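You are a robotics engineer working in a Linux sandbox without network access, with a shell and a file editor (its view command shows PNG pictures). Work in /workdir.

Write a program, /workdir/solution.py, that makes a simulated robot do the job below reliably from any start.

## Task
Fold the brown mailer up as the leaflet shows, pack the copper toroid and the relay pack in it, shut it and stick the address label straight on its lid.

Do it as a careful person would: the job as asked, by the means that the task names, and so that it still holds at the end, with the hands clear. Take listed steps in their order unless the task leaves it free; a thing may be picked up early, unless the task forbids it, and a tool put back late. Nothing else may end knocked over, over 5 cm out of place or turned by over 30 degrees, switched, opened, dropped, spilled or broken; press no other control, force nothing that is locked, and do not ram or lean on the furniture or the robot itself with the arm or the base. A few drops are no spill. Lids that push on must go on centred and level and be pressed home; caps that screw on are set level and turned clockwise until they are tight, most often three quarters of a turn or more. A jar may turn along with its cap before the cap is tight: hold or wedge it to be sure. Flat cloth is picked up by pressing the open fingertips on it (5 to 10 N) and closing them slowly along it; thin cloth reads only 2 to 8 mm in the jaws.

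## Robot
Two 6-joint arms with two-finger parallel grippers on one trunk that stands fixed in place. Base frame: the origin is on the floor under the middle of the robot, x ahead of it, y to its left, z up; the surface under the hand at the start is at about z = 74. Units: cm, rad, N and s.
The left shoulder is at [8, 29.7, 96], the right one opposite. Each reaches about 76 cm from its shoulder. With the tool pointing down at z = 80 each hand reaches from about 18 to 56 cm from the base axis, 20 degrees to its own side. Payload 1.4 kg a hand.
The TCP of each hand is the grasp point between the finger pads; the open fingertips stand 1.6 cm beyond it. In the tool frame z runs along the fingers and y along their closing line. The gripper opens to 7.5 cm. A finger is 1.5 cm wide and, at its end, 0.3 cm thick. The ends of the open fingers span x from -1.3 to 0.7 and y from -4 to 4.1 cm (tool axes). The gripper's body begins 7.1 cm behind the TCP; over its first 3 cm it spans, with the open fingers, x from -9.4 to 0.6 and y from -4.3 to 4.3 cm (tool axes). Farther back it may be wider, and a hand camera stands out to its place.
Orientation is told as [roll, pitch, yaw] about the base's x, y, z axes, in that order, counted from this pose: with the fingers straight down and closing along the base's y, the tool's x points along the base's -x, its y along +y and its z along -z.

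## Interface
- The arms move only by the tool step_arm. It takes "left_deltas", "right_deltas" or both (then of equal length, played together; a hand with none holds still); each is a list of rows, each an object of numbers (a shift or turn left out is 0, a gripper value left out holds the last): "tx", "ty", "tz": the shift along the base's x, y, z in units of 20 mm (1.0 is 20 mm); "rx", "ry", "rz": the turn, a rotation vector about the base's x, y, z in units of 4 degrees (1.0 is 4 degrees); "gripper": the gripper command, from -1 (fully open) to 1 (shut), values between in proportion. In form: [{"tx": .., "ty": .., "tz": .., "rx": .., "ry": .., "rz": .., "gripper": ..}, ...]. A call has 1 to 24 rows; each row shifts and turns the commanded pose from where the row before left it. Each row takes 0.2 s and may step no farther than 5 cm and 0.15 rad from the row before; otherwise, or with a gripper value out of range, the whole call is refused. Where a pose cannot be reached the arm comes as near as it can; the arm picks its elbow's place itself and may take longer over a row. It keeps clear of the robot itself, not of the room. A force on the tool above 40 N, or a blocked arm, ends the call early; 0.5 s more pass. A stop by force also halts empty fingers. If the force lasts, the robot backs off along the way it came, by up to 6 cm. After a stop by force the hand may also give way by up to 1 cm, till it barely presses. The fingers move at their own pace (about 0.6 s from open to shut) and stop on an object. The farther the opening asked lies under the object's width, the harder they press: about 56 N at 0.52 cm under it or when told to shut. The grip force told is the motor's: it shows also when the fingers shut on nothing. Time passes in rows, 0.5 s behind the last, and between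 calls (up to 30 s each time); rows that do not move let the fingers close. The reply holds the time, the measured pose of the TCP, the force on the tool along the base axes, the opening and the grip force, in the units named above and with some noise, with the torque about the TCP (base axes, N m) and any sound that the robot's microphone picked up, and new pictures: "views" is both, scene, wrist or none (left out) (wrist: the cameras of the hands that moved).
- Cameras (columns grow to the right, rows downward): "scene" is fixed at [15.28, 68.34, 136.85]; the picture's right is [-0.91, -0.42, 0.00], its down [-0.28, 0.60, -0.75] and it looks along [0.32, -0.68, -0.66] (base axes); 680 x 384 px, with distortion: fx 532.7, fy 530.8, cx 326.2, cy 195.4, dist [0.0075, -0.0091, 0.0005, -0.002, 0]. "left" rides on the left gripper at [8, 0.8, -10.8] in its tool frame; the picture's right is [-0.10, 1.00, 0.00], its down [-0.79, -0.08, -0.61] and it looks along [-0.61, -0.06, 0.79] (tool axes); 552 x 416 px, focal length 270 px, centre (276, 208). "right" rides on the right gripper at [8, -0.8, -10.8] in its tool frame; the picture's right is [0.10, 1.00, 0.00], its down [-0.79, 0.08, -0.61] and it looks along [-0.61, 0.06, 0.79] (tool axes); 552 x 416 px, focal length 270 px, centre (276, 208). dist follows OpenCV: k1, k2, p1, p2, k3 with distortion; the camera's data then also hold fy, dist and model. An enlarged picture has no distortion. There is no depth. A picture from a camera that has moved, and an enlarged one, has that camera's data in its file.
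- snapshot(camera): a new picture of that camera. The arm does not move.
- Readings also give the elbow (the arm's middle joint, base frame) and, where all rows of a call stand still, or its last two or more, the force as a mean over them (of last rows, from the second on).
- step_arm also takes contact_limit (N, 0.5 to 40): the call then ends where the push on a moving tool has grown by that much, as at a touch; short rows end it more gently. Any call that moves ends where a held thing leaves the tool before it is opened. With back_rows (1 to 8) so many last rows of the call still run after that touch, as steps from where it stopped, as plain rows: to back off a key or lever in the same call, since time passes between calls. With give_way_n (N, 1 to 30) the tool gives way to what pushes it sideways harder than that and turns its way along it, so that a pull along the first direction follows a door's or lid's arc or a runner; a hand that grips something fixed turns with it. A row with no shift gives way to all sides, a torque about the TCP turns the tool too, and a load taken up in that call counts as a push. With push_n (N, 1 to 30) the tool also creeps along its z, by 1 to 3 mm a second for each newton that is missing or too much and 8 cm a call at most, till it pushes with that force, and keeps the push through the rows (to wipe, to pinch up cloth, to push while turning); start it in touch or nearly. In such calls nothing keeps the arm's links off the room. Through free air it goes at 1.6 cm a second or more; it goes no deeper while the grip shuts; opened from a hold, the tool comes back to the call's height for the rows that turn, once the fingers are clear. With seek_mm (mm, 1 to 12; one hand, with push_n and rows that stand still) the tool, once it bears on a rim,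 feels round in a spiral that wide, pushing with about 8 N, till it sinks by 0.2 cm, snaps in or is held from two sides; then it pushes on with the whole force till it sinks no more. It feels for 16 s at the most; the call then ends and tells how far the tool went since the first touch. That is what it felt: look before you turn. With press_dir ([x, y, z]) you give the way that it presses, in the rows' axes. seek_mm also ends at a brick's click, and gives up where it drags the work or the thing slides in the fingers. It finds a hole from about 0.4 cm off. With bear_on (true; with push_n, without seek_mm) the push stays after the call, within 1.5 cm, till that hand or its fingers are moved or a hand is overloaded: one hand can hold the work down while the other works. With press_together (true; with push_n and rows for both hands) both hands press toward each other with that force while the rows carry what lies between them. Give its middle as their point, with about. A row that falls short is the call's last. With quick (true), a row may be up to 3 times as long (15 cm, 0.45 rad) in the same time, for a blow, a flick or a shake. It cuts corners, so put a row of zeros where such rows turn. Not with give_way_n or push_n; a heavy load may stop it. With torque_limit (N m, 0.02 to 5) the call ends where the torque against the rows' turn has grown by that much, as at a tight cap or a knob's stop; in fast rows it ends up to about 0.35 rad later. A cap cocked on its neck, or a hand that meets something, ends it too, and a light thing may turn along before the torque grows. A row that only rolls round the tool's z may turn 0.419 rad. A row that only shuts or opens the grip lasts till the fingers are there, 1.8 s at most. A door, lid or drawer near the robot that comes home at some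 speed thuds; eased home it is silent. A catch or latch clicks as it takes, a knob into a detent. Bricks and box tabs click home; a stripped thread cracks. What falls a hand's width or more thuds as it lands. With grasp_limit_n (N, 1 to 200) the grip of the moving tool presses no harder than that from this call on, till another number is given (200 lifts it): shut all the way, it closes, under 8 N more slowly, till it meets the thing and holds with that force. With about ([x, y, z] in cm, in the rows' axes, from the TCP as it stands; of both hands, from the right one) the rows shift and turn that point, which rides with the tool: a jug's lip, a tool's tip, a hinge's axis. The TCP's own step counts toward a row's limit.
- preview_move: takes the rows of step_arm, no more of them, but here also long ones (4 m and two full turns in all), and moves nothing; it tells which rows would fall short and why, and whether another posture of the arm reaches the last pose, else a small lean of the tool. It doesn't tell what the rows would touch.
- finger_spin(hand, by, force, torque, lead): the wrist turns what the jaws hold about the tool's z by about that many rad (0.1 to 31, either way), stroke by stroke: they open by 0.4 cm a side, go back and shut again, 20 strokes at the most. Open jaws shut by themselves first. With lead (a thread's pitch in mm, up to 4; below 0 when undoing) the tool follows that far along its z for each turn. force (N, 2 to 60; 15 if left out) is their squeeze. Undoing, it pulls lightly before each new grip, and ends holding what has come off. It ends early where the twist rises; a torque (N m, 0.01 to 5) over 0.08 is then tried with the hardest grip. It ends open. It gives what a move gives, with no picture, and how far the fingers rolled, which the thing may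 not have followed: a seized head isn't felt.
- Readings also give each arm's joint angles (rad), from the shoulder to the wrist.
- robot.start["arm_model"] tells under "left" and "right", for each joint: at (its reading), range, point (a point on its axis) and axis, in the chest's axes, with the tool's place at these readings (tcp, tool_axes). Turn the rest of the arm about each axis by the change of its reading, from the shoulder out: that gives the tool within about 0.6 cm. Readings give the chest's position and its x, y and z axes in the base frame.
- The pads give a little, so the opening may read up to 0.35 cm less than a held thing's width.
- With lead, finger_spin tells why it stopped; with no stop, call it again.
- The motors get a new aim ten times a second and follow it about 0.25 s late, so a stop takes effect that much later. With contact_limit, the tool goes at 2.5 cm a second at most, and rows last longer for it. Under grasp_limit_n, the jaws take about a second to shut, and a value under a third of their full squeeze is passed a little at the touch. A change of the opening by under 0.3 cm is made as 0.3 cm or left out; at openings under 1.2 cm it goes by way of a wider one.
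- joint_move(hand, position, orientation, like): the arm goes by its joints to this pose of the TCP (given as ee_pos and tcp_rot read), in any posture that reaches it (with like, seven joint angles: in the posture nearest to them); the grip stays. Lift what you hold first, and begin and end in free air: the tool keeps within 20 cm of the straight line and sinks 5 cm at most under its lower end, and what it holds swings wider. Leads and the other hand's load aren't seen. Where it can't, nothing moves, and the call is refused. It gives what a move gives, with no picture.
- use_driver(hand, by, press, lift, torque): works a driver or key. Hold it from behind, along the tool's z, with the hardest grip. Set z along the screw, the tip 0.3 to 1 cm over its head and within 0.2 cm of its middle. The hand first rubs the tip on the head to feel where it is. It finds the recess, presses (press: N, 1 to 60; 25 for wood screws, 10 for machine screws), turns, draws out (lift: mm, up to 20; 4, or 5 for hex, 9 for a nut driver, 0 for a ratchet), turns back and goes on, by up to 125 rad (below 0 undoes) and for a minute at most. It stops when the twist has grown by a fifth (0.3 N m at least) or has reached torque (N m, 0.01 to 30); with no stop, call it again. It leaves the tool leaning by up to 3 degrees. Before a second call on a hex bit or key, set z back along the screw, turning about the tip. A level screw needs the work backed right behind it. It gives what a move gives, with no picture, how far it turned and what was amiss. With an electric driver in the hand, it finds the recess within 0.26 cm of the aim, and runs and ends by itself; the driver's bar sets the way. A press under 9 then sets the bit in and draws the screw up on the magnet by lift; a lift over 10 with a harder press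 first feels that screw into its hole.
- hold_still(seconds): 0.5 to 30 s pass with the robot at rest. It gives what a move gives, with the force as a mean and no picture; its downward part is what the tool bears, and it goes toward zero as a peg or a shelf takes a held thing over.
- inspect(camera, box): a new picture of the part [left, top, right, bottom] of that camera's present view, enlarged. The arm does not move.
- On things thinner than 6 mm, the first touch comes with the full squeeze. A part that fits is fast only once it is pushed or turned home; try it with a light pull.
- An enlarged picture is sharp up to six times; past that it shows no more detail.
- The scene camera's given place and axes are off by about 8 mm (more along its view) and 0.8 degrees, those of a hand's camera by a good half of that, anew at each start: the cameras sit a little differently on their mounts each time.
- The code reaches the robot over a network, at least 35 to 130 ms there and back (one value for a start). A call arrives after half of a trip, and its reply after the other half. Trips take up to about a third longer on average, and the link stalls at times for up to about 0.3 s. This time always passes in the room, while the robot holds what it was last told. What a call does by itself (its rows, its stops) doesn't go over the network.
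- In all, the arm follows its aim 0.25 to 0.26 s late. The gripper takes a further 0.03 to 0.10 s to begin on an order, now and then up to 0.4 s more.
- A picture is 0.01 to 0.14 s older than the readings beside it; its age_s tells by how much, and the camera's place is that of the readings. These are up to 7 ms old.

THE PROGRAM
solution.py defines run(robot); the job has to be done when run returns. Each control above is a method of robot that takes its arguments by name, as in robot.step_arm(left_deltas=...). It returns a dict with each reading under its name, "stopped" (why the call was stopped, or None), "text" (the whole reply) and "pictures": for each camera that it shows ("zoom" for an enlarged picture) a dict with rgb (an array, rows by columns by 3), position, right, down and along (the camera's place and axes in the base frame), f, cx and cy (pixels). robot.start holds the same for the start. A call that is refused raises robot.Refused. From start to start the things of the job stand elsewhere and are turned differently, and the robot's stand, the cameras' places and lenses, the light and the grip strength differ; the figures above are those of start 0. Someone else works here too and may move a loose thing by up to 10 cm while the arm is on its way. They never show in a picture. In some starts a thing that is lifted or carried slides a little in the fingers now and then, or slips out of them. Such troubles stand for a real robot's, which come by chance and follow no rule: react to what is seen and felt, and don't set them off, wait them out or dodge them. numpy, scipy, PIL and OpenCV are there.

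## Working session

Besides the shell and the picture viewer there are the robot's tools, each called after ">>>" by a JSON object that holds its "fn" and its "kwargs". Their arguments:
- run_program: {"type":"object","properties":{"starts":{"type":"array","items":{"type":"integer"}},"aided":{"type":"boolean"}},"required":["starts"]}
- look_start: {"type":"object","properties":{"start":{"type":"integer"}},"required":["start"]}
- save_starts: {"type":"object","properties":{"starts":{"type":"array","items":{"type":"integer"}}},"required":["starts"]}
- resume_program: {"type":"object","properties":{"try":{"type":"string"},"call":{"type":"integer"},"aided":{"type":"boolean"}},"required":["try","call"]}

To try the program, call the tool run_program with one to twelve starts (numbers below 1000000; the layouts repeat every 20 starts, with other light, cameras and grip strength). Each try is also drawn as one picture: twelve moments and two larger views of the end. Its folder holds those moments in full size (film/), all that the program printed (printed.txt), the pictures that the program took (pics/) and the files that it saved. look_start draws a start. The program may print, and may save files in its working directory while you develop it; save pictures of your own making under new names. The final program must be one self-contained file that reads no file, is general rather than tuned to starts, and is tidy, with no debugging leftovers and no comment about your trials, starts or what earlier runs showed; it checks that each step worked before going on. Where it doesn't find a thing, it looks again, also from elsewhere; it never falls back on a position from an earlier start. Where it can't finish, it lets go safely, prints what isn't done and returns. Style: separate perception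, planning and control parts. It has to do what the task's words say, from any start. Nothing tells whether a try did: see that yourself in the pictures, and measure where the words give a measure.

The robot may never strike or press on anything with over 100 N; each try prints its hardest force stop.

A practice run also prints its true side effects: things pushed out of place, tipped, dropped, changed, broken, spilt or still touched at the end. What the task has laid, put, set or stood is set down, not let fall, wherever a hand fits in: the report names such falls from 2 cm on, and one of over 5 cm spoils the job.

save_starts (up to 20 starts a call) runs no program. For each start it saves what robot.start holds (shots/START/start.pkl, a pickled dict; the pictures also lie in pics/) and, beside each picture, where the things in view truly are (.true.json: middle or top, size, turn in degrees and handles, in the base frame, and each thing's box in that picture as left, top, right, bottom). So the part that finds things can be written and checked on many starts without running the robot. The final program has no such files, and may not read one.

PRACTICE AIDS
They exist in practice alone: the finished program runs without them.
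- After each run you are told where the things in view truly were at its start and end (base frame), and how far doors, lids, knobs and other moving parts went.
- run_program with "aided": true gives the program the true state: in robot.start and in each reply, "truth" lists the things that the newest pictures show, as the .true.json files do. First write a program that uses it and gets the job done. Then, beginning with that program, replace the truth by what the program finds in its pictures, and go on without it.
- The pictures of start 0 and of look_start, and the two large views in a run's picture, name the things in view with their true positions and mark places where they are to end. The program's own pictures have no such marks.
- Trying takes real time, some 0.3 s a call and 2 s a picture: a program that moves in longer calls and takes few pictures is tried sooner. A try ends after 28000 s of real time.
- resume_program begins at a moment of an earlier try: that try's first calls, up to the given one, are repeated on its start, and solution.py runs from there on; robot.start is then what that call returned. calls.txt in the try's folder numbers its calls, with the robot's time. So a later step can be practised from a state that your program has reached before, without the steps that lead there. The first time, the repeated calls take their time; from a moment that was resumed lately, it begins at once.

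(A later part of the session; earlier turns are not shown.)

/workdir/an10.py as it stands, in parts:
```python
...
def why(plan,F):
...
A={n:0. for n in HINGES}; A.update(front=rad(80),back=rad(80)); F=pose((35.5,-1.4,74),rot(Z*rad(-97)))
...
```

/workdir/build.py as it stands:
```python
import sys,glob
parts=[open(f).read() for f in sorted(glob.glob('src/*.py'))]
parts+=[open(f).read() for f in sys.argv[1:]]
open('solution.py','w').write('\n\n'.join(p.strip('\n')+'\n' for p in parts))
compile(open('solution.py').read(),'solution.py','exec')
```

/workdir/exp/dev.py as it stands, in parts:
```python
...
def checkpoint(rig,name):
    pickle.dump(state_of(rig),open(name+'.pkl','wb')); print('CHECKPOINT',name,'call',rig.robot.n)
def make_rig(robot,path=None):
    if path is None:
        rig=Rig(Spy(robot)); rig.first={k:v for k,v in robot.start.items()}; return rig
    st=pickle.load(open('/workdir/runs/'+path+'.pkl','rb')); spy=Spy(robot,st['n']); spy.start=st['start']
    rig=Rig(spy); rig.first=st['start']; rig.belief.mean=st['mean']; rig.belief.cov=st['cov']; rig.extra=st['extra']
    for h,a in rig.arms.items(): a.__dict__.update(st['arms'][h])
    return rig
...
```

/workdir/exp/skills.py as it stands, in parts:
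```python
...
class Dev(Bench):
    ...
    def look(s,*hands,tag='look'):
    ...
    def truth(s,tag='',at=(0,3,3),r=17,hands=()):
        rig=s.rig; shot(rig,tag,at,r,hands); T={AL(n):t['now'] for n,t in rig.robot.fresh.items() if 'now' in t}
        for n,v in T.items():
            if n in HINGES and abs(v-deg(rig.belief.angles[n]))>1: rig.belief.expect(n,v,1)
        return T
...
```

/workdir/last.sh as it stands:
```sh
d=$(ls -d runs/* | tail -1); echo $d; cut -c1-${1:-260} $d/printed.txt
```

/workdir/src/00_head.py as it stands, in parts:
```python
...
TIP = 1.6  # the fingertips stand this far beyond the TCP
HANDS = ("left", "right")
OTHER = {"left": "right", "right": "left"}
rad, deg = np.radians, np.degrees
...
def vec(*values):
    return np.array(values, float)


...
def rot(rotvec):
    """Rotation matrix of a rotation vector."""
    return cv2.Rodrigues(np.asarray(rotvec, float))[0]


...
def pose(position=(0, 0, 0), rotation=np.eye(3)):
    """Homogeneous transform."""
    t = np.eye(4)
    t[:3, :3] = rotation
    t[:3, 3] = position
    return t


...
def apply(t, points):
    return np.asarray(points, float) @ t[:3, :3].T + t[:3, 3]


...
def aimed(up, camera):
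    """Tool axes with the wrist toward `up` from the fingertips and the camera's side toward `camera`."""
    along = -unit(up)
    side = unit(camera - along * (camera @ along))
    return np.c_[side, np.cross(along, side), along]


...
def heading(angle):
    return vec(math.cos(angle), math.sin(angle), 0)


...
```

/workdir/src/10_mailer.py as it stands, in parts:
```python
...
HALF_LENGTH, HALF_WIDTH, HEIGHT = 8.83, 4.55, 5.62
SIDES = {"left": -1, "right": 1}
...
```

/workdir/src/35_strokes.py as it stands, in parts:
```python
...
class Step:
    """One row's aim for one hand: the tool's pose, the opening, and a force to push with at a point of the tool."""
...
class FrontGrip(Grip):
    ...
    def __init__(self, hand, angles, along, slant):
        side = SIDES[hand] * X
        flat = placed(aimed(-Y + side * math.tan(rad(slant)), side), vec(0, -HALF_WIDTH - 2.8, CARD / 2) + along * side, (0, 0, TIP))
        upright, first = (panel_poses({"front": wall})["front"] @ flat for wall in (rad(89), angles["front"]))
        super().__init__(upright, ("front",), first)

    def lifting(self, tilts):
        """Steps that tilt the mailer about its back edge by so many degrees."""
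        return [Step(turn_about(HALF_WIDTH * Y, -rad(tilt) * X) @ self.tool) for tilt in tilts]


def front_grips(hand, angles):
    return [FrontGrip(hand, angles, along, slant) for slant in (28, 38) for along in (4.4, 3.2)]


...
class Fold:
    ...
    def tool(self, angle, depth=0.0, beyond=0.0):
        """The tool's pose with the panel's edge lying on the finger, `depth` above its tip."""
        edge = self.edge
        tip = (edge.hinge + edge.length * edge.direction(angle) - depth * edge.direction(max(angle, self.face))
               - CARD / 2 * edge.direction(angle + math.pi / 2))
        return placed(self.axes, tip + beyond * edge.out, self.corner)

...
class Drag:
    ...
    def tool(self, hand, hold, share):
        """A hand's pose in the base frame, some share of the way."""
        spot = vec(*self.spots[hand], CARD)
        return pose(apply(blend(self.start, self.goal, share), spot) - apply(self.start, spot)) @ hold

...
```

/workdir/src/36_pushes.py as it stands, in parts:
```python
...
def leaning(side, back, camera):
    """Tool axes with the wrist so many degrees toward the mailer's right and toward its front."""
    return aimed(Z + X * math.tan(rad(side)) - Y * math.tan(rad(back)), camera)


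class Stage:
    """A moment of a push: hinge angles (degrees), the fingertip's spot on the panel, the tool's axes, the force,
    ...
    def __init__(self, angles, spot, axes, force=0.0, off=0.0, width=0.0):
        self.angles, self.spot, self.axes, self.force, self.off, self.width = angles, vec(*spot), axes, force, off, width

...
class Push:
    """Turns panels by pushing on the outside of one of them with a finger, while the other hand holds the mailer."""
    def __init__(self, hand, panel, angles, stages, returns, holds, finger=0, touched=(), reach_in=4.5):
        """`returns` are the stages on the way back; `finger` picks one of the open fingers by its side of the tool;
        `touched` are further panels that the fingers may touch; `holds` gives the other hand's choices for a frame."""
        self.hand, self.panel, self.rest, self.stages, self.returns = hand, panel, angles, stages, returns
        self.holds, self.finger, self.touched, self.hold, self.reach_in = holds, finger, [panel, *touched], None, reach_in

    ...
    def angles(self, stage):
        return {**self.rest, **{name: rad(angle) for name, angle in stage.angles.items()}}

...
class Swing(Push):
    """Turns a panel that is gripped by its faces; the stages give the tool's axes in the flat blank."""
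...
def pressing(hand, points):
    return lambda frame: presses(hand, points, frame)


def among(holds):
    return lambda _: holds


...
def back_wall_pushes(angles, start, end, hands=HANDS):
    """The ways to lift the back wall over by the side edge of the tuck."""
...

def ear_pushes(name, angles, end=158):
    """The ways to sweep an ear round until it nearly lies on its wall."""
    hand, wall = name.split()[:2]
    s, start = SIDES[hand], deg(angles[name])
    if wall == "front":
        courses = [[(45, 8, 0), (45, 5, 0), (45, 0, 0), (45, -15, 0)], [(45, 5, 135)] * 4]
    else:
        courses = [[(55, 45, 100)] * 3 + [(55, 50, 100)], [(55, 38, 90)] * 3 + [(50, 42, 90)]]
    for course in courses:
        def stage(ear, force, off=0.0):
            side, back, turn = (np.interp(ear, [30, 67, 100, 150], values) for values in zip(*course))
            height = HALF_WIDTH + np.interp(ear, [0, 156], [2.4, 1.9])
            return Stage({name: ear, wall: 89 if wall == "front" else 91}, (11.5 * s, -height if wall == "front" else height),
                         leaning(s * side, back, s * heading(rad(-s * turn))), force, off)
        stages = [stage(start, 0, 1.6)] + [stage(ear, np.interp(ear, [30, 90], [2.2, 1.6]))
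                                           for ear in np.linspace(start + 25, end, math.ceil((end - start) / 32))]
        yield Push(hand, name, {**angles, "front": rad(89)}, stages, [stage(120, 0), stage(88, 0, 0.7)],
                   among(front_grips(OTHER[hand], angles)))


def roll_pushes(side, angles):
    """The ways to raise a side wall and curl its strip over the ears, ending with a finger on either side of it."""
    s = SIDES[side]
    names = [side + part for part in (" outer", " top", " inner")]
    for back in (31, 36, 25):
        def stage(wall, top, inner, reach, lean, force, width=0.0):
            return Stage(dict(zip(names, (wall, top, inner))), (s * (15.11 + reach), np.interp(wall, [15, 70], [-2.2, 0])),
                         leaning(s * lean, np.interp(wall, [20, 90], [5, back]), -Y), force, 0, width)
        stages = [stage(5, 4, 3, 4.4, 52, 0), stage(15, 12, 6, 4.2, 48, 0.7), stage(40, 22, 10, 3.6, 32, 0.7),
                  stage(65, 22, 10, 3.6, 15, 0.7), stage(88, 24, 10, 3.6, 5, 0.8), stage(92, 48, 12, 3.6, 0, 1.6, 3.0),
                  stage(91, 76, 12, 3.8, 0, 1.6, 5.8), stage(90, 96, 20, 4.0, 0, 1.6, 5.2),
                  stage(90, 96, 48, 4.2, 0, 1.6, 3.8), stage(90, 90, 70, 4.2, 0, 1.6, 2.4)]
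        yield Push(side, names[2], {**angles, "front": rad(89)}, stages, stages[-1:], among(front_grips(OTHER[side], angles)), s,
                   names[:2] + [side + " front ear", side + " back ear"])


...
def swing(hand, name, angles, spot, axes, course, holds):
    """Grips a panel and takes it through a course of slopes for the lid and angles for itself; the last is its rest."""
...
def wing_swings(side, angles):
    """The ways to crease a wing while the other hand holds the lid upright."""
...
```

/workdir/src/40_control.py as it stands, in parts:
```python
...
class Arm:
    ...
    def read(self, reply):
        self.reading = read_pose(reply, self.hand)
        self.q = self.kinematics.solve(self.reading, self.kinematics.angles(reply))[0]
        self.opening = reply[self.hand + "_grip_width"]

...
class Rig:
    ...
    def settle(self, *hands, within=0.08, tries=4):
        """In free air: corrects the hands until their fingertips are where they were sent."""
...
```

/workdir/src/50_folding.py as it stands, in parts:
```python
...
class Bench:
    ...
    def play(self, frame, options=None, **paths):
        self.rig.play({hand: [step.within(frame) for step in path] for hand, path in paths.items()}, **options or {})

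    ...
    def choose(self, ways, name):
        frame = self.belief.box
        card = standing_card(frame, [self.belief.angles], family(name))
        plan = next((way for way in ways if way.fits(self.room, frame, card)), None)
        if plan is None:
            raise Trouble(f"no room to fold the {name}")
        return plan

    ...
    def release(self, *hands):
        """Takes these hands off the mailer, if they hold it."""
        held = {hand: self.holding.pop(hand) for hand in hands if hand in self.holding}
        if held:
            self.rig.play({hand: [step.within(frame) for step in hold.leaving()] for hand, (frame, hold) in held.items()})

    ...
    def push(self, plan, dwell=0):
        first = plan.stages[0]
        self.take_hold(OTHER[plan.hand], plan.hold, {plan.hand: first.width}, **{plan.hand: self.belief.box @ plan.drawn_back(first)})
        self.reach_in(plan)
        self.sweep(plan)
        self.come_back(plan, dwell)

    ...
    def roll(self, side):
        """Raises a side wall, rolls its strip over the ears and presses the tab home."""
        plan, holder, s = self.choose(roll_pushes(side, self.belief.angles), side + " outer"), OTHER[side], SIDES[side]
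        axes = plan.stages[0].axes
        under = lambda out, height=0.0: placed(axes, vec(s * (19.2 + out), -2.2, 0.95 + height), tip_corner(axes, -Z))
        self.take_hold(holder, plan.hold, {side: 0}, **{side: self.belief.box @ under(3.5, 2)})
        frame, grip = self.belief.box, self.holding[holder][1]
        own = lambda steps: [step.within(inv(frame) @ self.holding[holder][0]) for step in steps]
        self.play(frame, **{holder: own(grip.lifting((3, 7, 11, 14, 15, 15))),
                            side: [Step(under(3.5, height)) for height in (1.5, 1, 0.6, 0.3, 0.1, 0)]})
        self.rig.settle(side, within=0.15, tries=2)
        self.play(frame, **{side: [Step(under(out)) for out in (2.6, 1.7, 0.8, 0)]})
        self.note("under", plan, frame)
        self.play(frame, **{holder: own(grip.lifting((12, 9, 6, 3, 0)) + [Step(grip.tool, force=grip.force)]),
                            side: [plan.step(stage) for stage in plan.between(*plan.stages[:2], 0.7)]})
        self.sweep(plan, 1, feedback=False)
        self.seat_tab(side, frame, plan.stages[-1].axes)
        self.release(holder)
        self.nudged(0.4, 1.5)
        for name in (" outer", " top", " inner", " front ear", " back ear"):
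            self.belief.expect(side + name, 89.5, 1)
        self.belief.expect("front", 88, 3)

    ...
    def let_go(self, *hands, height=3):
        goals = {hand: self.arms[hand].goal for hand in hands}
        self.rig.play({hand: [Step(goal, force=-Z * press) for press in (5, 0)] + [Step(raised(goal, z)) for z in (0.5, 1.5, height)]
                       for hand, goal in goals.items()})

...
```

```bash
cd /workdir; python3 - <<'E'
p='src/36_pushes.py'; t=open(p).read()
a=t.index('def ear_pushes'); b=t.index('def roll_pushes')
t=t[:a]+'''def back_ear_pushes(side, angles, end=158):
    """The ways to sweep an ear of the back wall round until it nearly lies on that wall."""
    name, s = side + " back ear", SIDES[side]
    start = deg(angles[name])
    for lean, back, turn in ((55, 46, 100), (53, 40, 90)):
        axes = leaning(s * lean, back, s * heading(rad(-s * turn)))
        stage = lambda ear, force, off=0.0: Stage({name: ear, "back": np.interp(ear, [60, 150], [91, 72])},
                                                  (11.6 * s, HALF_WIDTH + np.interp(ear, [0, 156], [2.4, 1.9])), axes, force, off)
        stages = [stage(start, 0, 1.6)] + [stage(ear, np.interp(ear, [30, 90], [2.2, 1.5]))
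                                           for ear in np.linspace(start + 25, end, math.ceil((end - start) / 32))]
        yield Push(side, name, {**angles, "front": rad(89)}, stages, [stage(120, 0), stage(88, 0, 0.7)],
                   among(front_grips(OTHER[side], angles)))


def front_ear_swings(side, angles):
    """The ways to grip an ear of the front wall from above and turn it round."""
    name, s = side + " front ear", SIDES[side]
    for end, slant, start in ((160, 0, 8), (160, 0, 22), (156, 8, 8), (156, 8, 22), (150, 15, 8), (150, 15, 25)):
        axes = aimed(-Y - s * X * math.tan(rad(slant)), -s * X)
        stage = lambda ear, width=0: Stage({name: ear}, (11.5 * s, -7.1), axes, 0, 0, width)
        start = max(start, deg(angles[name]))
        yield Swing(side, name, angles, [stage(start, 5), stage(start), stage(90), stage(end)], [stage(94), stage(94, 2.5)],
                    pressing(OTHER[side], [(-u * s, v) for u, v in ((5, 0), (12, 0), (13.5, -2.5))]), touched=["front"])


'''+t[b:]
open(p,'w').write(t)
p='src/35_strokes.py'; t=open(p).read()
t=t.replace('super().__init__(upright, ("front",), first)','super().__init__(upright, ("front",), first, 9)')
open(p,'w').write(t)
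E
cat > an21.py <<'E'
from an10 import *
A.update(front=rad(80),back=rad(68)); A['left back ear']=A['right back ear']=rad(90)
for x,y,yaw in ((37.5,-1,-95),(35,0,-90),(40,0,-88)):
    F=pose((x,y,74),rot(Z*rad(yaw))); B=dict(A); print(x,y,yaw)
    for side in ('left','right'):
        for p in front_ear_swings(side,B):
            why(p,F)
            if p.hold: print('      ',apply(p.hold.tool,[0,0,TIP]),-p.hold.tool[:3,2])
        B[side+' front ear']=rad(90)
E
python3 an21.py
```

```text
37.5 -1 -95
left margin 11.0 lee 2.2 cmd 2.2 [3.7, 4.7, 5.8, 3.8, 2.1, 3.5, 5.3] ('left back ear', 31) fits True
       [4.6 0.2 0.6] [ 0.7 -0.3  0.7]
left margin 26.0 lee 5.1 cmd 5.1 [2.9, 4.0, 5.2, 3.4, 2.1, 3.5, 5.3] ('left back ear', 31) fits True
       [4.6 0.2 0.6] [ 0.7 -0.3  0.7]
left margin 5.0 lee 1.0 cmd 1.0 [3.6, 4.7, 5.8, 3.8, 2.6, 3.4, 5.1] ('left back ear', 4) fits True
       [4.6 0.2 0.6] [ 0.7 -0.3  0.7]
left margin 20.0 lee 3.9 cmd 3.9 [2.9, 4.0, 5.2, 3.5, 2.6, 3.4, 5.1] ('left back ear', 4) fits True
       [4.6 0.2 0.6] [ 0.7 -0.3  0.7]
left margin -1.0 lee -0.2 cmd -0.2 [3.6, 4.7, 5.6, 3.9, 2.7, 3.3, 4.8] ('left back ear', 0) fits False
left margin 17.0 lee 3.4 cmd 3.4 [2.7, 3.9, 5.0, 3.4, 2.7, 3.3, 4.8] ('left back ear', 1) fits True
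       [4.5 0.1 0.6] [ 0.6 -0.3  0.8]
right margin -1.0 lee -0.1 cmd -0.1 [3.7, 4.7, 5.8, 3.8, 2.1, 3.5, 5.3] ('right back ear', 31) fits False
right margin 15.0 lee 2.9 cmd 2.9 [2.9, 4.0, 5.2, 3.4, 2.1, 3.5, 5.3] ('right back ear', 31) fits True
       [-11.6   0.4   0.4] [-0.2 -0.3  0.9]
right margin -7.0 lee -1.5 cmd -1.5 [3.6, 4.7, 5.8, 3.8, 2.6, 3.4, 5.1] ('right back ear', 4) fits False
right margin 8.0 lee 1.6 cmd 1.6 [2.9, 4.0, 5.2, 3.5, 2.6, 3.4, 5.1] ('right back ear', 4) fits True
       [-11.6   0.4   0.4] [-0.2 -0.3  0.9]
right margin -13.0 lee -2.6 cmd -2.6 [3.6, 4.7, 5.6, 3.9, 2.7, 3.3, 4.8] ('right back ear', 0) fits False
right margin 5.0 lee 1.0 cmd 1.0 [2.7, 3.9, 5.0, 3.4, 2.7, 3.3, 4.8] ('right back ear', 25) fits True
       [-11.6   0.4   0.4] [-0.2 -0.3  0.9]
35 0 -90
left margin 2.0 lee 0.5 cmd 0.5 [3.7, 4.7, 5.8, 3.8, 2.1, 3.5, 5.3] ('left back ear', 7) fits True
       [4.6 0.2 0.6] [ 0.7 -0.4  0.7]
left margin 18.0 lee 3.5 cmd 3.5 [2.9, 4.0, 5.2, 3.4, 2.1, 3.5, 5.3] ('left back ear', 7) fits True
       [4.6 0.2 0.6] [ 0.7 -0.4  0.7]
left margin -4.0 lee -0.9 cmd -0.9 [3.6, 4.7, 5.8, 3.8, 2.6, 3.4, 5.1] ('left back ear', 4) fits False
left margin 11.0 lee 2.2 cmd 2.2 [2.9, 4.0, 5.2, 3.5, 2.6, 3.4, 5.1] ('left back ear', 4) fits True
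       [4.6 0.2 0.6] [ 0.7 -0.4  0.7]
left margin -11.0 lee -2.1 cmd -2.1 [3.6, 4.7, 5.6, 3.9, 2.7, 3.3, 4.8] ('left back ear', 0) fits False
left margin 8.0 lee 1.2 cmd 1.2 [2.7, 3.9, 5.0, 3.4, 2.7, 3.3, 4.8] ('left back ear', 1) fits True
       [4.5 0.2 0.6] [ 0.5 -0.4  0.8]
right margin 2.0 lee 0.5 cmd 0.5 [3.7, 4.7, 5.8, 3.8, 2.1, 3.5, 5.3] ('right back ear', 7) fits True
       [-11.6   0.4   0.4] [-0.3 -0.3  0.9]
right margin 18.0 lee 3.5 cmd 3.5 [2.9, 4.0, 5.2, 3.4, 2.1, 3.5, 5.3] ('right back ear', 7) fits True
       [-11.6   0.4   0.4] [-0.3 -0.3  0.9]
right margin -4.0 lee -0.9 cmd -0.9 [3.6, 4.7, 5.8, 3.8, 2.6, 3.4, 5.1] ('right back ear', 4) fits False
right margin 11.0 lee 2.2 cmd 2.2 [2.9, 4.0, 5.2, 3.5, 2.6, 3.4, 5.1] ('right back ear', 4) fits True
       [-11.6   0.4   0.4] [-0.3 -0.3  0.9]
right margin -11.0 lee -2.1 cmd -2.1 [3.6, 4.7, 5.6, 3.9, 2.7, 3.3, 4.8] ('right back ear', 0) fits False
right margin 8.0 lee 1.2 cmd 1.2 [2.7, 3.9, 5.0, 3.4, 2.7, 3.3, 4.8] ('right back ear', 25) fits True
       [-11.6   0.4   0.4] [-0.3 -0.3  0.9]
40 0 -88
left margin 5.0 lee 1.0 cmd 1.0 [3.7, 4.7, 5.8, 3.8, 2.1, 3.5, 5.3] ('left back ear', 7) fits True
       [4.6 0.2 0.6] [ 0.6 -0.4  0.7]
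left margin 20.0 lee 4.0 cmd 4.0 [2.9, 4.0, 5.2, 3.4, 2.1, 3.5, 5.3] ('left back ear', 7) fits True
       [4.6 0.2 0.6] [ 0.6 -0.4  0.7]
left margin -1.0 lee -0.3 cmd -0.3 [3.6, 4.7, 5.8, 3.8, 2.6, 3.4, 5.1] ('left back ear', 28) fits False
left margin 14.0 lee 2.7 cmd 2.7 [2.9, 4.0, 5.2, 3.5, 2.6, 3.4, 5.1] ('left back ear', 28) fits True
       [4.6 0.2 0.6] [ 0.6 -0.4  0.7]
left margin -7.0 lee -1.4 cmd -1.4 [3.6, 4.7, 5.6, 3.9, 2.7, 3.3, 4.8] ('left back ear', 0) fits False
left margin 11.0 lee 2.2 cmd 2.2 [2.7, 3.9, 5.0, 3.4, 2.7, 3.3, 4.8] ('left back ear', 1) fits True
       [4.5 0.2 0.6] [ 0.5 -0.4  0.8]
right margin 11.0 lee 2.2 cmd 2.2 [3.7, 4.7, 5.8, 3.8, 2.1, 3.5, 5.3] ('right back ear', 31) fits True
       [-11.6   0.4   0.4] [-0.3 -0.2  0.9]
right margin 25.0 lee 5.1 cmd 5.1 [2.9, 4.0, 5.2, 3.4, 2.1, 3.5, 5.3] ('right back ear', 31) fits True
       [-11.6   0.4   0.4] [-0.3 -0.2  0.9]
right margin 5.0 lee 0.9 cmd 0.9 [3.6, 4.7, 5.8, 3.8, 2.6, 3.4, 5.1] ('right back ear', 28) fits True
       [-11.6   0.4   0.4] [-0.3 -0.2  0.9]
right margin 19.0 lee 3.9 cmd 3.9 [2.9, 4.0, 5.2, 3.5, 2.6, 3.4, 5.1] ('right back ear', 28) fits True
       [-11.6   0.4   0.4] [-0.3 -0.2  0.9]
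right margin -1.0 lee -0.2 cmd -0.2 [3.6, 4.7, 5.6, 3.9, 2.7, 3.3, 4.8] ('right back ear', 0) fits False
right margin 17.0 lee 3.4 cmd 3.4 [2.7, 3.9, 5.0, 3.4, 2.7, 3.3, 4.8] ('right back ear', 25) fits True
       [-11.6   0.4   0.4] [-0.3 -0.2  0.9]
```

```bash
cd /workdir; sed -i 's/for end, slant, start in ((160, 0, 8), (160, 0, 22), (156, 8, 8), (156, 8, 22), (150, 15, 8), (150, 15, 25)):/for end, slant, start in ((160, 0, 20), (156, 8, 24), (160, 0, 32)):/' src/36_pushes.py
cat > exp/e56.py <<'E'
def run(robot):
    rig=make_rig(robot,'090_start14/back'); b=Dev(rig); A=lambda:rig.belief.angles
    b.let_go('left')
    for side in ('right','left'):
        b.push(b.choose(back_ear_pushes(side,A()),side+' back ear'),2); b.truth(side+'_back_ear')
    for side in ('left','right'):
        b.swing(b.choose(front_ear_swings(side,A()),side+' front ear'),2); b.truth(side+'_front_ear')
    b.release(*HANDS); checkpoint(rig,'ears')
    plan=b.choose(back_wall_pushes(A(),deg(A()['back']),97),'back'); plan.returns[0].angles['back']=84
    b.push(plan,10); b.release(*HANDS); b.look(*HANDS); b.truth('upright'); checkpoint(rig,'upright')
    for side in ('right','left'):
        b.roll(side); b.look(*HANDS); b.truth(side); checkpoint(rig,side+'_rolled')
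    for side in ('right','left'):
        b.swing(b.choose(wing_swings(side,A()),side+' wing'),25); b.look(*HANDS); b.truth(side); checkpoint(rig,side+'_wing')
E
python3 build.py exp/dev.py exp/skills.py exp/e56.py
```

```text
(no output)
```

>>> {"fn": "resume_program", "kwargs": {"try": "090_start14", "call": 155, "aided": true}}

```text
start 14: the program crashed; ended at 524 s after 183 calls; force stops 0; side effects: order front is still touched; picture: runs/095_start14/film.png
truly, at the start (base frame, cm): brown mailer middle [38.2, 2.4, 74.1], turned -85.0 degrees; copper toroid middle [48.5, 26.3, 74.8], turned 20.0 degrees; brown mailer inside top [38.6, 2.4, 74.3], turned -85.0 degrees; relay pack middle [32.5, 27.2, 74.8], turned -124.0 degrees; address label middle [57.9, -29.0, 81.6], turned -109.0 degrees; brown mailer left wall top middle [36.9, 17.1, 74.1], turned to -0.0 degrees (shut 90.0, open 0.0); brown mailer left inner wall middle [36.7, 20.1, 74.1], turned to -0.0 degrees (shut 90.0, open 0.0); brown mailer left outer wall middle [37.2, 14.0, 74.1], turned to -0.0 degrees (shut 90.0, open 0.0); brown mailer right front ear middle [32.0, -8.7, 74.1], turned to -0.0 degrees (shut 90.0, open 0.0); brown mailer left front ear middle [30.2, 12.1, 74.1], turned to -0.0 degrees (shut 90.0, open 0.0); brown mailer front wall middle [31.0, 1.7, 74.1], turned to 0.0 degrees (shut 90.0, open 0.0); brown mailer left back ear middle [44.5, 13.4, 74.1], turned to 0.0 degrees (shut 90.0, open 0.0); brown mailer right outer wall middle [39.3, -9.2, 74.1], turned to -0.0 degrees (shut 90.0, open 0.0); brown mailer right wall top middle [39.5, -12.4, 74.1], turned to -0.0 degrees (shut 90.0, open 0.0); brown mailer right inner wall middle [39.8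, -15.4, 74.1], turned to -0.0 degrees (shut 90.0, open 0.0); brown mailer left lid wing middle [51.8, 13.3, 74.1], turned to 0.0 degrees (shut 90.0, open 0.0)
truly, at the end (base frame, cm): brown mailer middle [39.0, -0.4, 74.2], turned -95.0 degrees; copper toroid middle [48.5, 26.3, 74.8], turned 20.0 degrees; relay pack middle [32.5, 27.2, 74.8], turned -124.0 degrees; address label middle [57.9, -29.0, 81.6], turned -109.0 degrees; brown mailer front wall middle [34.3, 0.0, 76.9], turned to 88.0 degrees (shut 90.0, open 0.0); brown mailer right inner wall middle [38.3, -8.5, 77.2], turned to 101.2 degrees (shut 90.0, open 0.0); brown mailer right wall top middle [38.3, -8.9, 79.8], turned to 77.9 degrees (shut 90.0, open 0.0); brown mailer right outer wall middle [38.2, -9.2, 77.0], turned to 89.6 degrees (shut 90.0, open 0.0); brown mailer left front ear middle [37.0, 8.3, 76.9], turned to 88.1 degrees (shut 90.0, open 0.0); brown mailer right back ear middle [40.9, -9.1, 76.8], turned to 89.4 degrees (shut 90.0, open 0.0); brown mailer left lid wing middle [44.3, 8.9, 84.1], turned to 0.5 degrees (shut 90.0, open 0.0); brown mailer left back ear middle [42.3, 7.7, 76.8], turned to 92.3 degrees (shut 90.0, open 0.0); brown mailer left outer wall middle [40.0, 11.2, 74.2], turned to 0.8 degrees (shut 90.0, open 0.0); brown mailer back wall middle [43.5, -0.8, 77.0], turned to 89.6 degrees (shut 90.0, open 0.0); brown mailer left wall top middle [40.2, 14.3, 74.3], turned to 0.0 degrees (shut 90.0, open 0.0); brown mailer right lid wing middle [42.7, -10.5, 84.1], turned to 0.0 degrees (shut 90.0, open 0.0)
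truly, parts that move: brown mailer left wall top turns from 90 (shut) to 0 (open) degrees: -0 at the start, -0 to 0.8 on the way, 0 at the end; brown mailer left inner wall turns from 90 (shut) to 0 (open) degrees: -0 at the start, -0.1 to -0 on the way, -0.1 at the end; brown mailer left outer wall turns from 90 (shut) to 0 (open) degrees: -0 at the start, -0.1 to 1 on the way, 0.8 at the end; brown mailer right front ear turns from 90 (shut) to 0 (open) degrees: -0 at the start, -1 to 154.9 on the way, 89.4 at the end; brown mailer left front ear turns from 90 (shut) to 0 (open) degrees: -0 at the start, -1 to 154.1 on the way, 88.1 at the end; brown mailer front wall turns from 90 (shut) to 0 (open) degrees: 0 at the start, 0 to 92 on the way, 88 at the end; brown mailer left back ear turns from 90 (shut) to 0 (open) degrees: 0 at the start, -0.7 to 172 on the way, 92.3 at the end; brown mailer right outer wall turns from 90 (shut) to 0 (open) degrees: -0 at the start, -0.1 to 90.5 on the way, 89.6 at the end
5] 1 [0.6, 0.5, 9.2]
   CHEAT box [37.83 -1.1 ] -94.0
27 look n 17 box 38.05 -0.57 -94.1 true [38.2, -0.3, 74.1] -94.0 0 front=89/89 lbe=97/97 lfe=82/82 lo=0/0 lid=0/1 rbe=89/89 rfe=89/89 ri=101/101 ro=89/89 rt=78/78 t 461.6
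28 right [38.2, -0.3, 74.1] -94.0 0 fw=89 lbe=97 lfe=82 low=0 rbe=89 rfe=89 riw=101 row=89 rwt=78
CHECKPOINT right_rolled call 296
29 look n 21 box 38.00 -0.55 -94.0 true [38.2, -0.3, 74.1] -94.0 0 back=88/88 front=89/89 lo=0/0 lt=0/0 lid=0/1 rbe=89/89 rfe=89/89 ri=101/101 ro=89/89 rt=78/78 t 469.7
   CHEAT box [38.   -0.55] -94.0
30 look n 111 box 38.36 -0.08 -95.0 true [38.8, -0.4, 74.2] -94.0 1 back=88/88 front=89/89 lo=0/0 lt=0/0 lid=0/1 rbe=89/89 rfe=89/89 ri=101/101 ro=89/89 rt=78/78 t 474.3
31 under [38.3, -1.0, 75.3] -94.0 13 bw=88 fw=91 low=1 lid=0 rbe=89 rfe=89 riw=101 row=89 rwt=78
   at [40, 22, 10] lag [-0.34 -0.3  -0.18] more [0. 0. 0.] {'lt': 0, 'li': 0, 'lo': 1, 'back': 89}
   at [65, 22, 10] lag [-0.48 -0.42 -0.05] more [0. 0. 0.] {'back': 89, 'lo': 1, 'lt': 0}
   at [88, 24, 10] lag [-0.64 -0.29 -0.37] more [0. 0. 0.] {'lid': 1, 'back': 89}
   at [92, 48, 12] lag [-0.14  0.49  0.51] more [0. 0. 0.] {'lid': 1, 'lo': 1, 'back': 89}
   at [91, 76, 12] lag [0.18 0.57 0.51] more [0. 0. 0.] {'lo': 1, 'lt': 0, 'back': 89}
   at [90, 96, 20] lag [0.83 0.5  0.73] more [0. 0. 0.] {'lo': 1, 'lt': 0, 'back': 89}
   at [90, 96, 48] lag [1.12 0.49 0.72] more [0. 0. 0.] {'lo': 1, 'lt': 0, 'li': 0}
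   at [90, 90, 70] lag [1.13 0.22 0.44] more [0. 0. 0.] {'lo': 1, 'lt': 0, 'li': 0}
light 0.29 9.6 [-8.21 -0.2   1.36]
stroked 0.29 9.9 [-8.04 -0.3   1.12] 0 [-1.8, -0.6, 14.1]
light 0.26 10.3 [-8.33 -0.01  1.99]
stroked 0.29 6.0 [-8.01 -0.2   1.25] 0 [-2.6, 0.2, 16.2]
light 0.29 6.8 [-8.28 -0.05  1.93]
stroked 0.29 7.5 [-7.99 -0.13  1.67] 0 [-6.8, 1.6, 17.6]
Traceback (most recent call last):
  File "solution.py", line 1875, in run
    b.roll(side); b.look(*HANDS); b.truth(side); checkpoint(rig,side+'_rolled')
    ~~~~~~^^^^^^
  File "solution.py", line 1654, in roll
    self.seat_tab(side, frame, plan.stages[-1].axes)
    ~~~~~~~~~~~~~^^^^^^^^^^^^^^^^^^^^^^^^^^^^^^^^^^^
  File "solution.py", line 1676, in seat_tab
    raise Trouble(f"the {side} wall's tab did not click")
<run_path>.Trouble: the left wall's tab did not click
```

```bash
cd /workdir; ./last.sh 170 | head -100
```

```text
runs/095_start14
1 look n 64 box 37.29 -0.93 -94.3 true [37.5, -1.0, 74.1] -95.0 0 front=80/80 lbe=0/-1 lfe=-1/0 lt=0/0 rbe=0/0 rfe=-1/-2 t 263.2
2 look n 34 box 37.19 -0.96 -93.0 true [37.4, -0.9, 74.2] -94.0 0 back=82/83 front=88/89 lbe=0/-1 lfe=-1/0 lt=0/0 rbe=0/0 rfe=-1/-1 t 268.7
   at [25, 91] lag [0.15 0.32 0.13] more [0.85 1.59 0.54] {'rbe': 27, 'back': 90}
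   at [58, 91] lag [ 0.02 -0.55 -0.19] more [ 0.42 -0.31 -0.1 ] {'rbe': 49, 'back': 88}
   at [91, 84] lag [ 0.19 -0.18 -0.02] more [ 0.64 -0.53 -0.13] {'rbe': 99, 'back': 82}
   at [125, 77] lag [-0.08  0.2   0.34] more [ 0.55 -0.29  0.27] {'rbe': 131, 'back': 72}
   at [158, 72] lag [-0.05 -0.26  0.06] more [ 0.49 -0.6   0.34] {'rbe': 172, 'back': 65, 'lid': 1}
3 pushed [37.4, -0.9, 74.1] -94.0 0 bw=64 fw=88 lbe=0 lfe=-1 lwt=0 lid=1 rbe=172 rfe=-1
4 right_back_ear [37.4, -0.9, 74.1] -94.0 0 bw=64 fw=88 lbe=0 lfe=-1 lwt=0 rbe=97 rfe=-1
5 look n 76 box 37.10 -0.80 -93.9 true [37.4, -0.9, 74.1] -94.0 0 front=80/79 lbe=0/-1 lfe=-1/0 lt=0/0 rbe=97/97 rfe=-1/-1 t 296.9
   CHEAT box [37.1 -0.8] -93.9
6 look n 41 box 38.00 -1.08 -95.4 true [38.0, -1.0, 74.2] -95.0 0 back=67/67 front=88/89 lfe=-1/0 lt=0/0 rbe=97/97 rfe=-1/-1 t 301.6
   at [24, 91] lag [-0.4   0.22 -0.3 ] more [-0.48  0.26 -0.36] {'lbe': 22, 'back': 93, 'lid': 1}
   at [57, 91] lag [ 0.03 -0.64 -0.36] more [-0.45 -0.5  -0.79] {'lbe': 41, 'back': 93, 'lid': 1}
   at [91, 84] lag [-0.06  0.2   0.35] more [-0.51 -0.27 -0.37] {'lbe': 94, 'back': 83}
   at [124, 77] lag [0.05 0.17 0.37] more [-0.46 -0.06  0.07] {'lbe': 130, 'back': 71, 'lid': 1}
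   at [158, 72] lag [ 0.18 -0.2   0.11] more [-0.25 -0.3   0.21] {'lbe': 172, 'back': 64, 'lid': 1}
7 pushed [38.0, -1.0, 74.1] -95.0 0 bw=62 fw=88 lbe=172 lfe=-1 lwt=0 rbe=97 rfe=-1
8 left_back_ear [38.0, -1.0, 74.1] -95.0 0 bw=64 fw=88 lbe=97 lfe=-1 lwt=0 rbe=97 rfe=-1
9 look n 43 box 37.88 -1.10 -94.6 true [38.0, -1.0, 74.1] -95.0 0 lbe=97/97 lfe=-1/0 lt=0/0 rbe=97/97 rfe=-1/-1 t 324.8
10 look n 54 box 37.97 -1.06 -95.5 true [38.0, -1.0, 74.2] -95.0 0 lbe=97/97 lfe=-1/0 lt=0/0 rbe=97/97 rfe=-1/-1 t 327.2
openings [0.2, 0.0]
11 gripped [37.9, -1.0, 74.2] -94.0 0 fw=89 lbe=97 lfe=21 lwt=0 rbe=97 rfe=-1
   at [90] lag [-0.11  0.09  0.33] more [0. 0. 0.] {'lfe': 90}
   at [160] lag [-0.22 -0.41  0.44] more [0. 0. 0.] {'lfe': 154, 'back': 65}
12 pushed [38.1, -1.0, 74.2] -96.0 0 bw=65 fw=87 lbe=97 lfe=154 lwt=0 rbe=97 rfe=-1
13 left_front_ear [38.1, -1.0, 74.2] -96.0 0 fw=80 lbe=97 lfe=88 lwt=0 rbe=97 rfe=0
14 look n 88 box 37.87 -1.06 -95.6 true [38.1, -1.0, 74.2] -96.0 0 lbe=97/97 lfe=88/88 lt=0/0 rbe=97/98 rfe=0/-1 t 357.0
15 look n 61 box 37.98 -1.22 -95.1 true [38.1, -1.0, 74.2] -96.0 0 lbe=97/97 lfe=88/88 lt=0/0 rbe=97/97 rfe=0/0 t 359.4
openings [0.0, 0.2]
16 gripped [38.1, -1.0, 74.1] -96.0 0 lbe=97 lfe=88 lwt=0 rbe=97 rfe=20
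   at [90] lag [ 0.09 -0.07  0.18] more [0. 0. 0.] {'rfe': 89}
   at [160] lag [ 0.19 -0.49  0.2 ] more [0. 0. 0.] {'rfe': 155, 'back': 66}
17 pushed [38.3, -1.1, 74.2] -95.0 0 bw=65 fw=78 lbe=97 lfe=88 lwt=0 rbe=97 rfe=154
18 right_front_ear [38.3, -1.0, 74.1] -94.0 0 fw=79 lbe=97 lfe=88 lwt=0 rbe=97 rfe=88
CHECKPOINT ears call 239
19 look n 64 box 38.09 -0.99 -95.0 true [38.3, -1.0, 74.1] -94.0 0 back=65/65 front=79/79 lbe=97/97 lfe=88/88 lt=0/0 tuck=0/0 t 389.6
20 look n 70 box 38.13 -0.97 -94.0 true [38.3, -1.0, 74.2] -94.0 0 back=65/65 front=79/78 lbe=97/97 lfe=88/88 lt=0/0 tuck=0/0 t 393.0
   at [77, 8, 2] lag [0.16 0.4  0.34] more [0.2  0.48 0.41] {'tuck': 1, 'lid': 0, 'back': 84}
   at [97, 8, 2] lag [ 0.08 -0.28  0.05] more [ 0.38 -0.68  0.4 ] {'tuck': 1, 'lid': 12, 'back': 93}
21 pushed [38.2, -1.0, 74.2] -95.0 0 bw=93 fw=79 lbe=97 lfe=88 lwt=0 lid=12 tf=1
22 look n 168 box 37.95 -1.06 -94.9 true [38.1, -1.0, 74.2] -95.0 0 back=83/84 front=79/78 lbe=97/97 lfe=88/88 lt=0/0 lid=1/0 tuck=1/0 t 416.3
23 upright [38.1, -1.0, 74.2] -95.0 0 bw=83 fw=79 lbe=97 lfe=88 lwt=0 lid=1 tf=1
CHECKPOINT upright call 259
24 look n 41 box 37.92 -1.02 -94.9 true [38.1, -1.0, 74.2] -95.0 0 back=83/84 front=79/78 lbe=97/97 lfe=88/88 lt=0/0 lid=1/1 t 424.5
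25 look n 62 box 37.83 -1.10 -94.0 true [38.0, -0.9, 74.1] -94.0 0 back=82/82 front=89/89 lbe=97/97 lfe=88/88 lt=0/0 lid=1/1 rfe=88/88 t 429.0
26 under [37.7, 0.0, 75.4] -94.0 14 bw=80 fw=92 lbe=97 lfe=88 lwt=0 lid=1 rfe=88 row=2
   at [40, 22, 10] lag [-0.1   0.11  0.1 ] more [0. 0. 0.] {'ri': 10, 'rt': 32, 'ro': 29, 'back': 80}
   at [65, 22, 10] lag [-0.17  0.02  0.18] more [0. 0. 0.] {'ri': 9, 'rt': 29, 'ro': 56, 'back': 80}
   at [88, 24, 10] lag [ 0.08 -0.17 -0.  ] more [0. 0. 0.] {'ri': 6, 'rt': 23, 'ro': 86, 'lid': 1, 'back': 80}
   at [92, 48, 12] lag [ 0.19 -0.19 -0.19] more [0. 0. 0.] {'ri': 12, 'rt': 45, 'ro': 90, 'lid': 1, 'back': 80}
   at [91, 76, 12] lag [ 0.61 -0.3  -0.14] more [0. 0. 0.] {'rt': 77, 'ri': 12, 'ro': 89, 'lid': 1, 'back': 80}
   at [90, 96, 20] lag [ 0.11 -0.33 -0.23] more [0. 0. 0.] {'rt': 77, 'ri': 43, 'ro': 88, 'back': 80, 'lid': 1}
   at [90, 96, 48] lag [ 0.03 -0.36 -0.11] more [0. 0. 0.] {'ri': 63, 'ro': 88, 'rt': 88, 'back': 80}
   at [90, 90, 70] lag [ 0.25 -0.3  -0.14] more [0. 0. 0.] {'ri': 77, 'ro': 89, 'rt': 88, 'back': 80}
light 0.9 9.8 [7.98 0.28 1.91]
   [290] heard: click
stroked 0.96 6.4 [7.99 0.19 0.85] 1 [0.6, 0.5, 9.2]
   CHEAT box [37.83 -1.1 ] -94.0
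27 look n 17 box 38.05 -0.57 -94.1 true [38.2, -0.3, 74.1] -94.0 0 front=89/89 lbe=97/97 lfe=82/82 lo=0/0 lid=0/1 rbe=89/89 rfe=89/89 ri=101/101 ro=89/89 rt=78/78 t 461.6
28 right [38.2, -0.3, 74.1] -94.0 0 fw=89 lbe=97 lfe=82 low=0 rbe=89 rfe=89 riw=101 row=89 rwt=78
CHECKPOINT right_rolled call 296
29 look n 21 box 38.00 -0.55 -94.0 true [38.2, -0.3, 74.1] -94.0 0 back=88/88 front=89/89 lo=0/0 lt=0/0 lid=0/1 rbe=89/89 rfe=89/89 ri=101/101 ro=89/89 rt=78/78 t 469.7
   CHEAT box [38.   -0.55] -94.0
30 look n 111 box 38.36 -0.08 -95.0 true [38.8, -0.4, 74.2] -94.0 1 back=88/88 front=89/89 lo=0/0 lt=0/0 lid=0/1 rbe=89/89 rfe=89/89 ri=101/101 ro=89/89 rt=78/78 t 474.3
31 under [38.3, -1.0, 75.3] -94.0 13 bw=88 fw=91 low=1 lid=0 rbe=89 rfe=89 riw=101 row=89 rwt=78
   at [40, 22, 10] lag [-0.34 -0.3  -0.18] more [0. 0. 0.] {'lt': 0, 'li': 0, 'lo': 1, 'back': 89}
   at [65, 22, 10] lag [-0.48 -0.42 -0.05] more [0. 0. 0.] {'back': 89, 'lo': 1, 'lt': 0}
   at [88, 24, 10] lag [-0.64 -0.29 -0.37] more [0. 0. 0.] {'lid': 1, 'back': 89}
   at [92, 48, 12] lag [-0.14  0.49  0.51] more [0. 0. 0.] {'lid': 1, 'lo': 1, 'back': 89}
   at [91, 76, 12] lag [0.18 0.57 0.51] more [0. 0. 0.] {'lo': 1, 'lt': 0, 'back': 89}
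   at [90, 96, 20] lag [0.83 0.5  0.73] more [0. 0. 0.] {'lo': 1, 'lt': 0, 'back': 89}
   at [90, 96, 48] lag [1.12 0.49 0.72] more [0. 0. 0.] {'lo': 1, 'lt': 0, 'li': 0}
   at [90, 90, 70] lag [1.13 0.22 0.44] more [0. 0. 0.] {'lo': 1, 'lt': 0, 'li': 0}
light 0.29 9.6 [-8.21 -0.2   1.36]
stroked 0.29 9.9 [-8.04 -0.3   1.12] 0 [-1.8, -0.6, 14.1]
light 0.26 10.3 [-8.33 -0.01  1.99]
stroked 0.29 6.0 [-8.01 -0.2   1.25] 0 [-2.6, 0.2, 16.2]
light 0.29 6.8 [-8.28 -0.05  1.93]
stroked 0.29 7.5 [-7.99 -0.13  1.67] 0 [-6.8, 1.6, 17.6]
Traceback (most recent call last):
  File "solution.py", line 1875, in run
    b.roll(side); b.look(*HANDS); b.truth(side); checkpoint(rig,side+'_rolled')
    ~~~~~~^^^^^^
  File "solution.py", line 1654, in roll
    self.seat_tab(side, frame, plan.stages[-1].axes)
    ~~~~~~~~~~~~~^^^^^^^^^^^^^^^^^^^^^^^^^^^^^^^^^^^
  File "solution.py", line 1676, in seat_tab
    raise Trouble(f"the {side} wall's tab did not click")
<run_path>.Trouble: the left wall's tab did not click
```

```bash
cd /workdir; python3 - <<'E'
p='src/50_folding.py'; t=open(p).read()
t=t.replace("grip.lifting((3, 7, 11, 14, 15, 15))","grip.lifting((3, 7, 11, 15, 19, 19))").replace("grip.lifting((12, 9, 6, 3, 0))","grip.lifting((15, 11, 7, 3, 0))")
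t=t.replace("vec(s * (19.2 + out), -2.2, 0.95 + height)","vec(s * (19.2 + out), -2.6, 0.9 + height)")
t=t.replace("self.rig.settle(side, within=0.15, tries=2)\n        self.play(frame, **{side: [Step(under(out))","self.rig.settle(*HANDS, within=0.15, tries=2)\n        self.play(frame, **{side: [Step(under(out))")
open(p,'w').write(t)
p='src/36_pushes.py'; t=open(p).read()
t=t.replace("np.interp(wall, [15, 70], [-2.2, 0])","np.interp(wall, [15, 70], [-2.5, 0])").replace("def back_ear_pushes(side, angles, end=158)","def back_ear_pushes(side, angles, end=152)")
open(p,'w').write(t)
E
cat > exp/e58.py <<'E'
def run(robot):
    rig=make_rig(robot,'095_start14/right_rolled'); b=Dev(rig); A=lambda:rig.belief.angles
    for side in ('left',):
        b.roll(side); b.look(*HANDS); b.truth(side); checkpoint(rig,side+'_rolled')
    for side in ('right','left'):
        b.swing(b.choose(wing_swings(side,A()),side+' wing'),25); b.look(*HANDS); b.truth(side); checkpoint(rig,side+'_wing')
E
python3 build.py exp/dev.py exp/skills.py exp/e58.py
```

```text
(no output)
```

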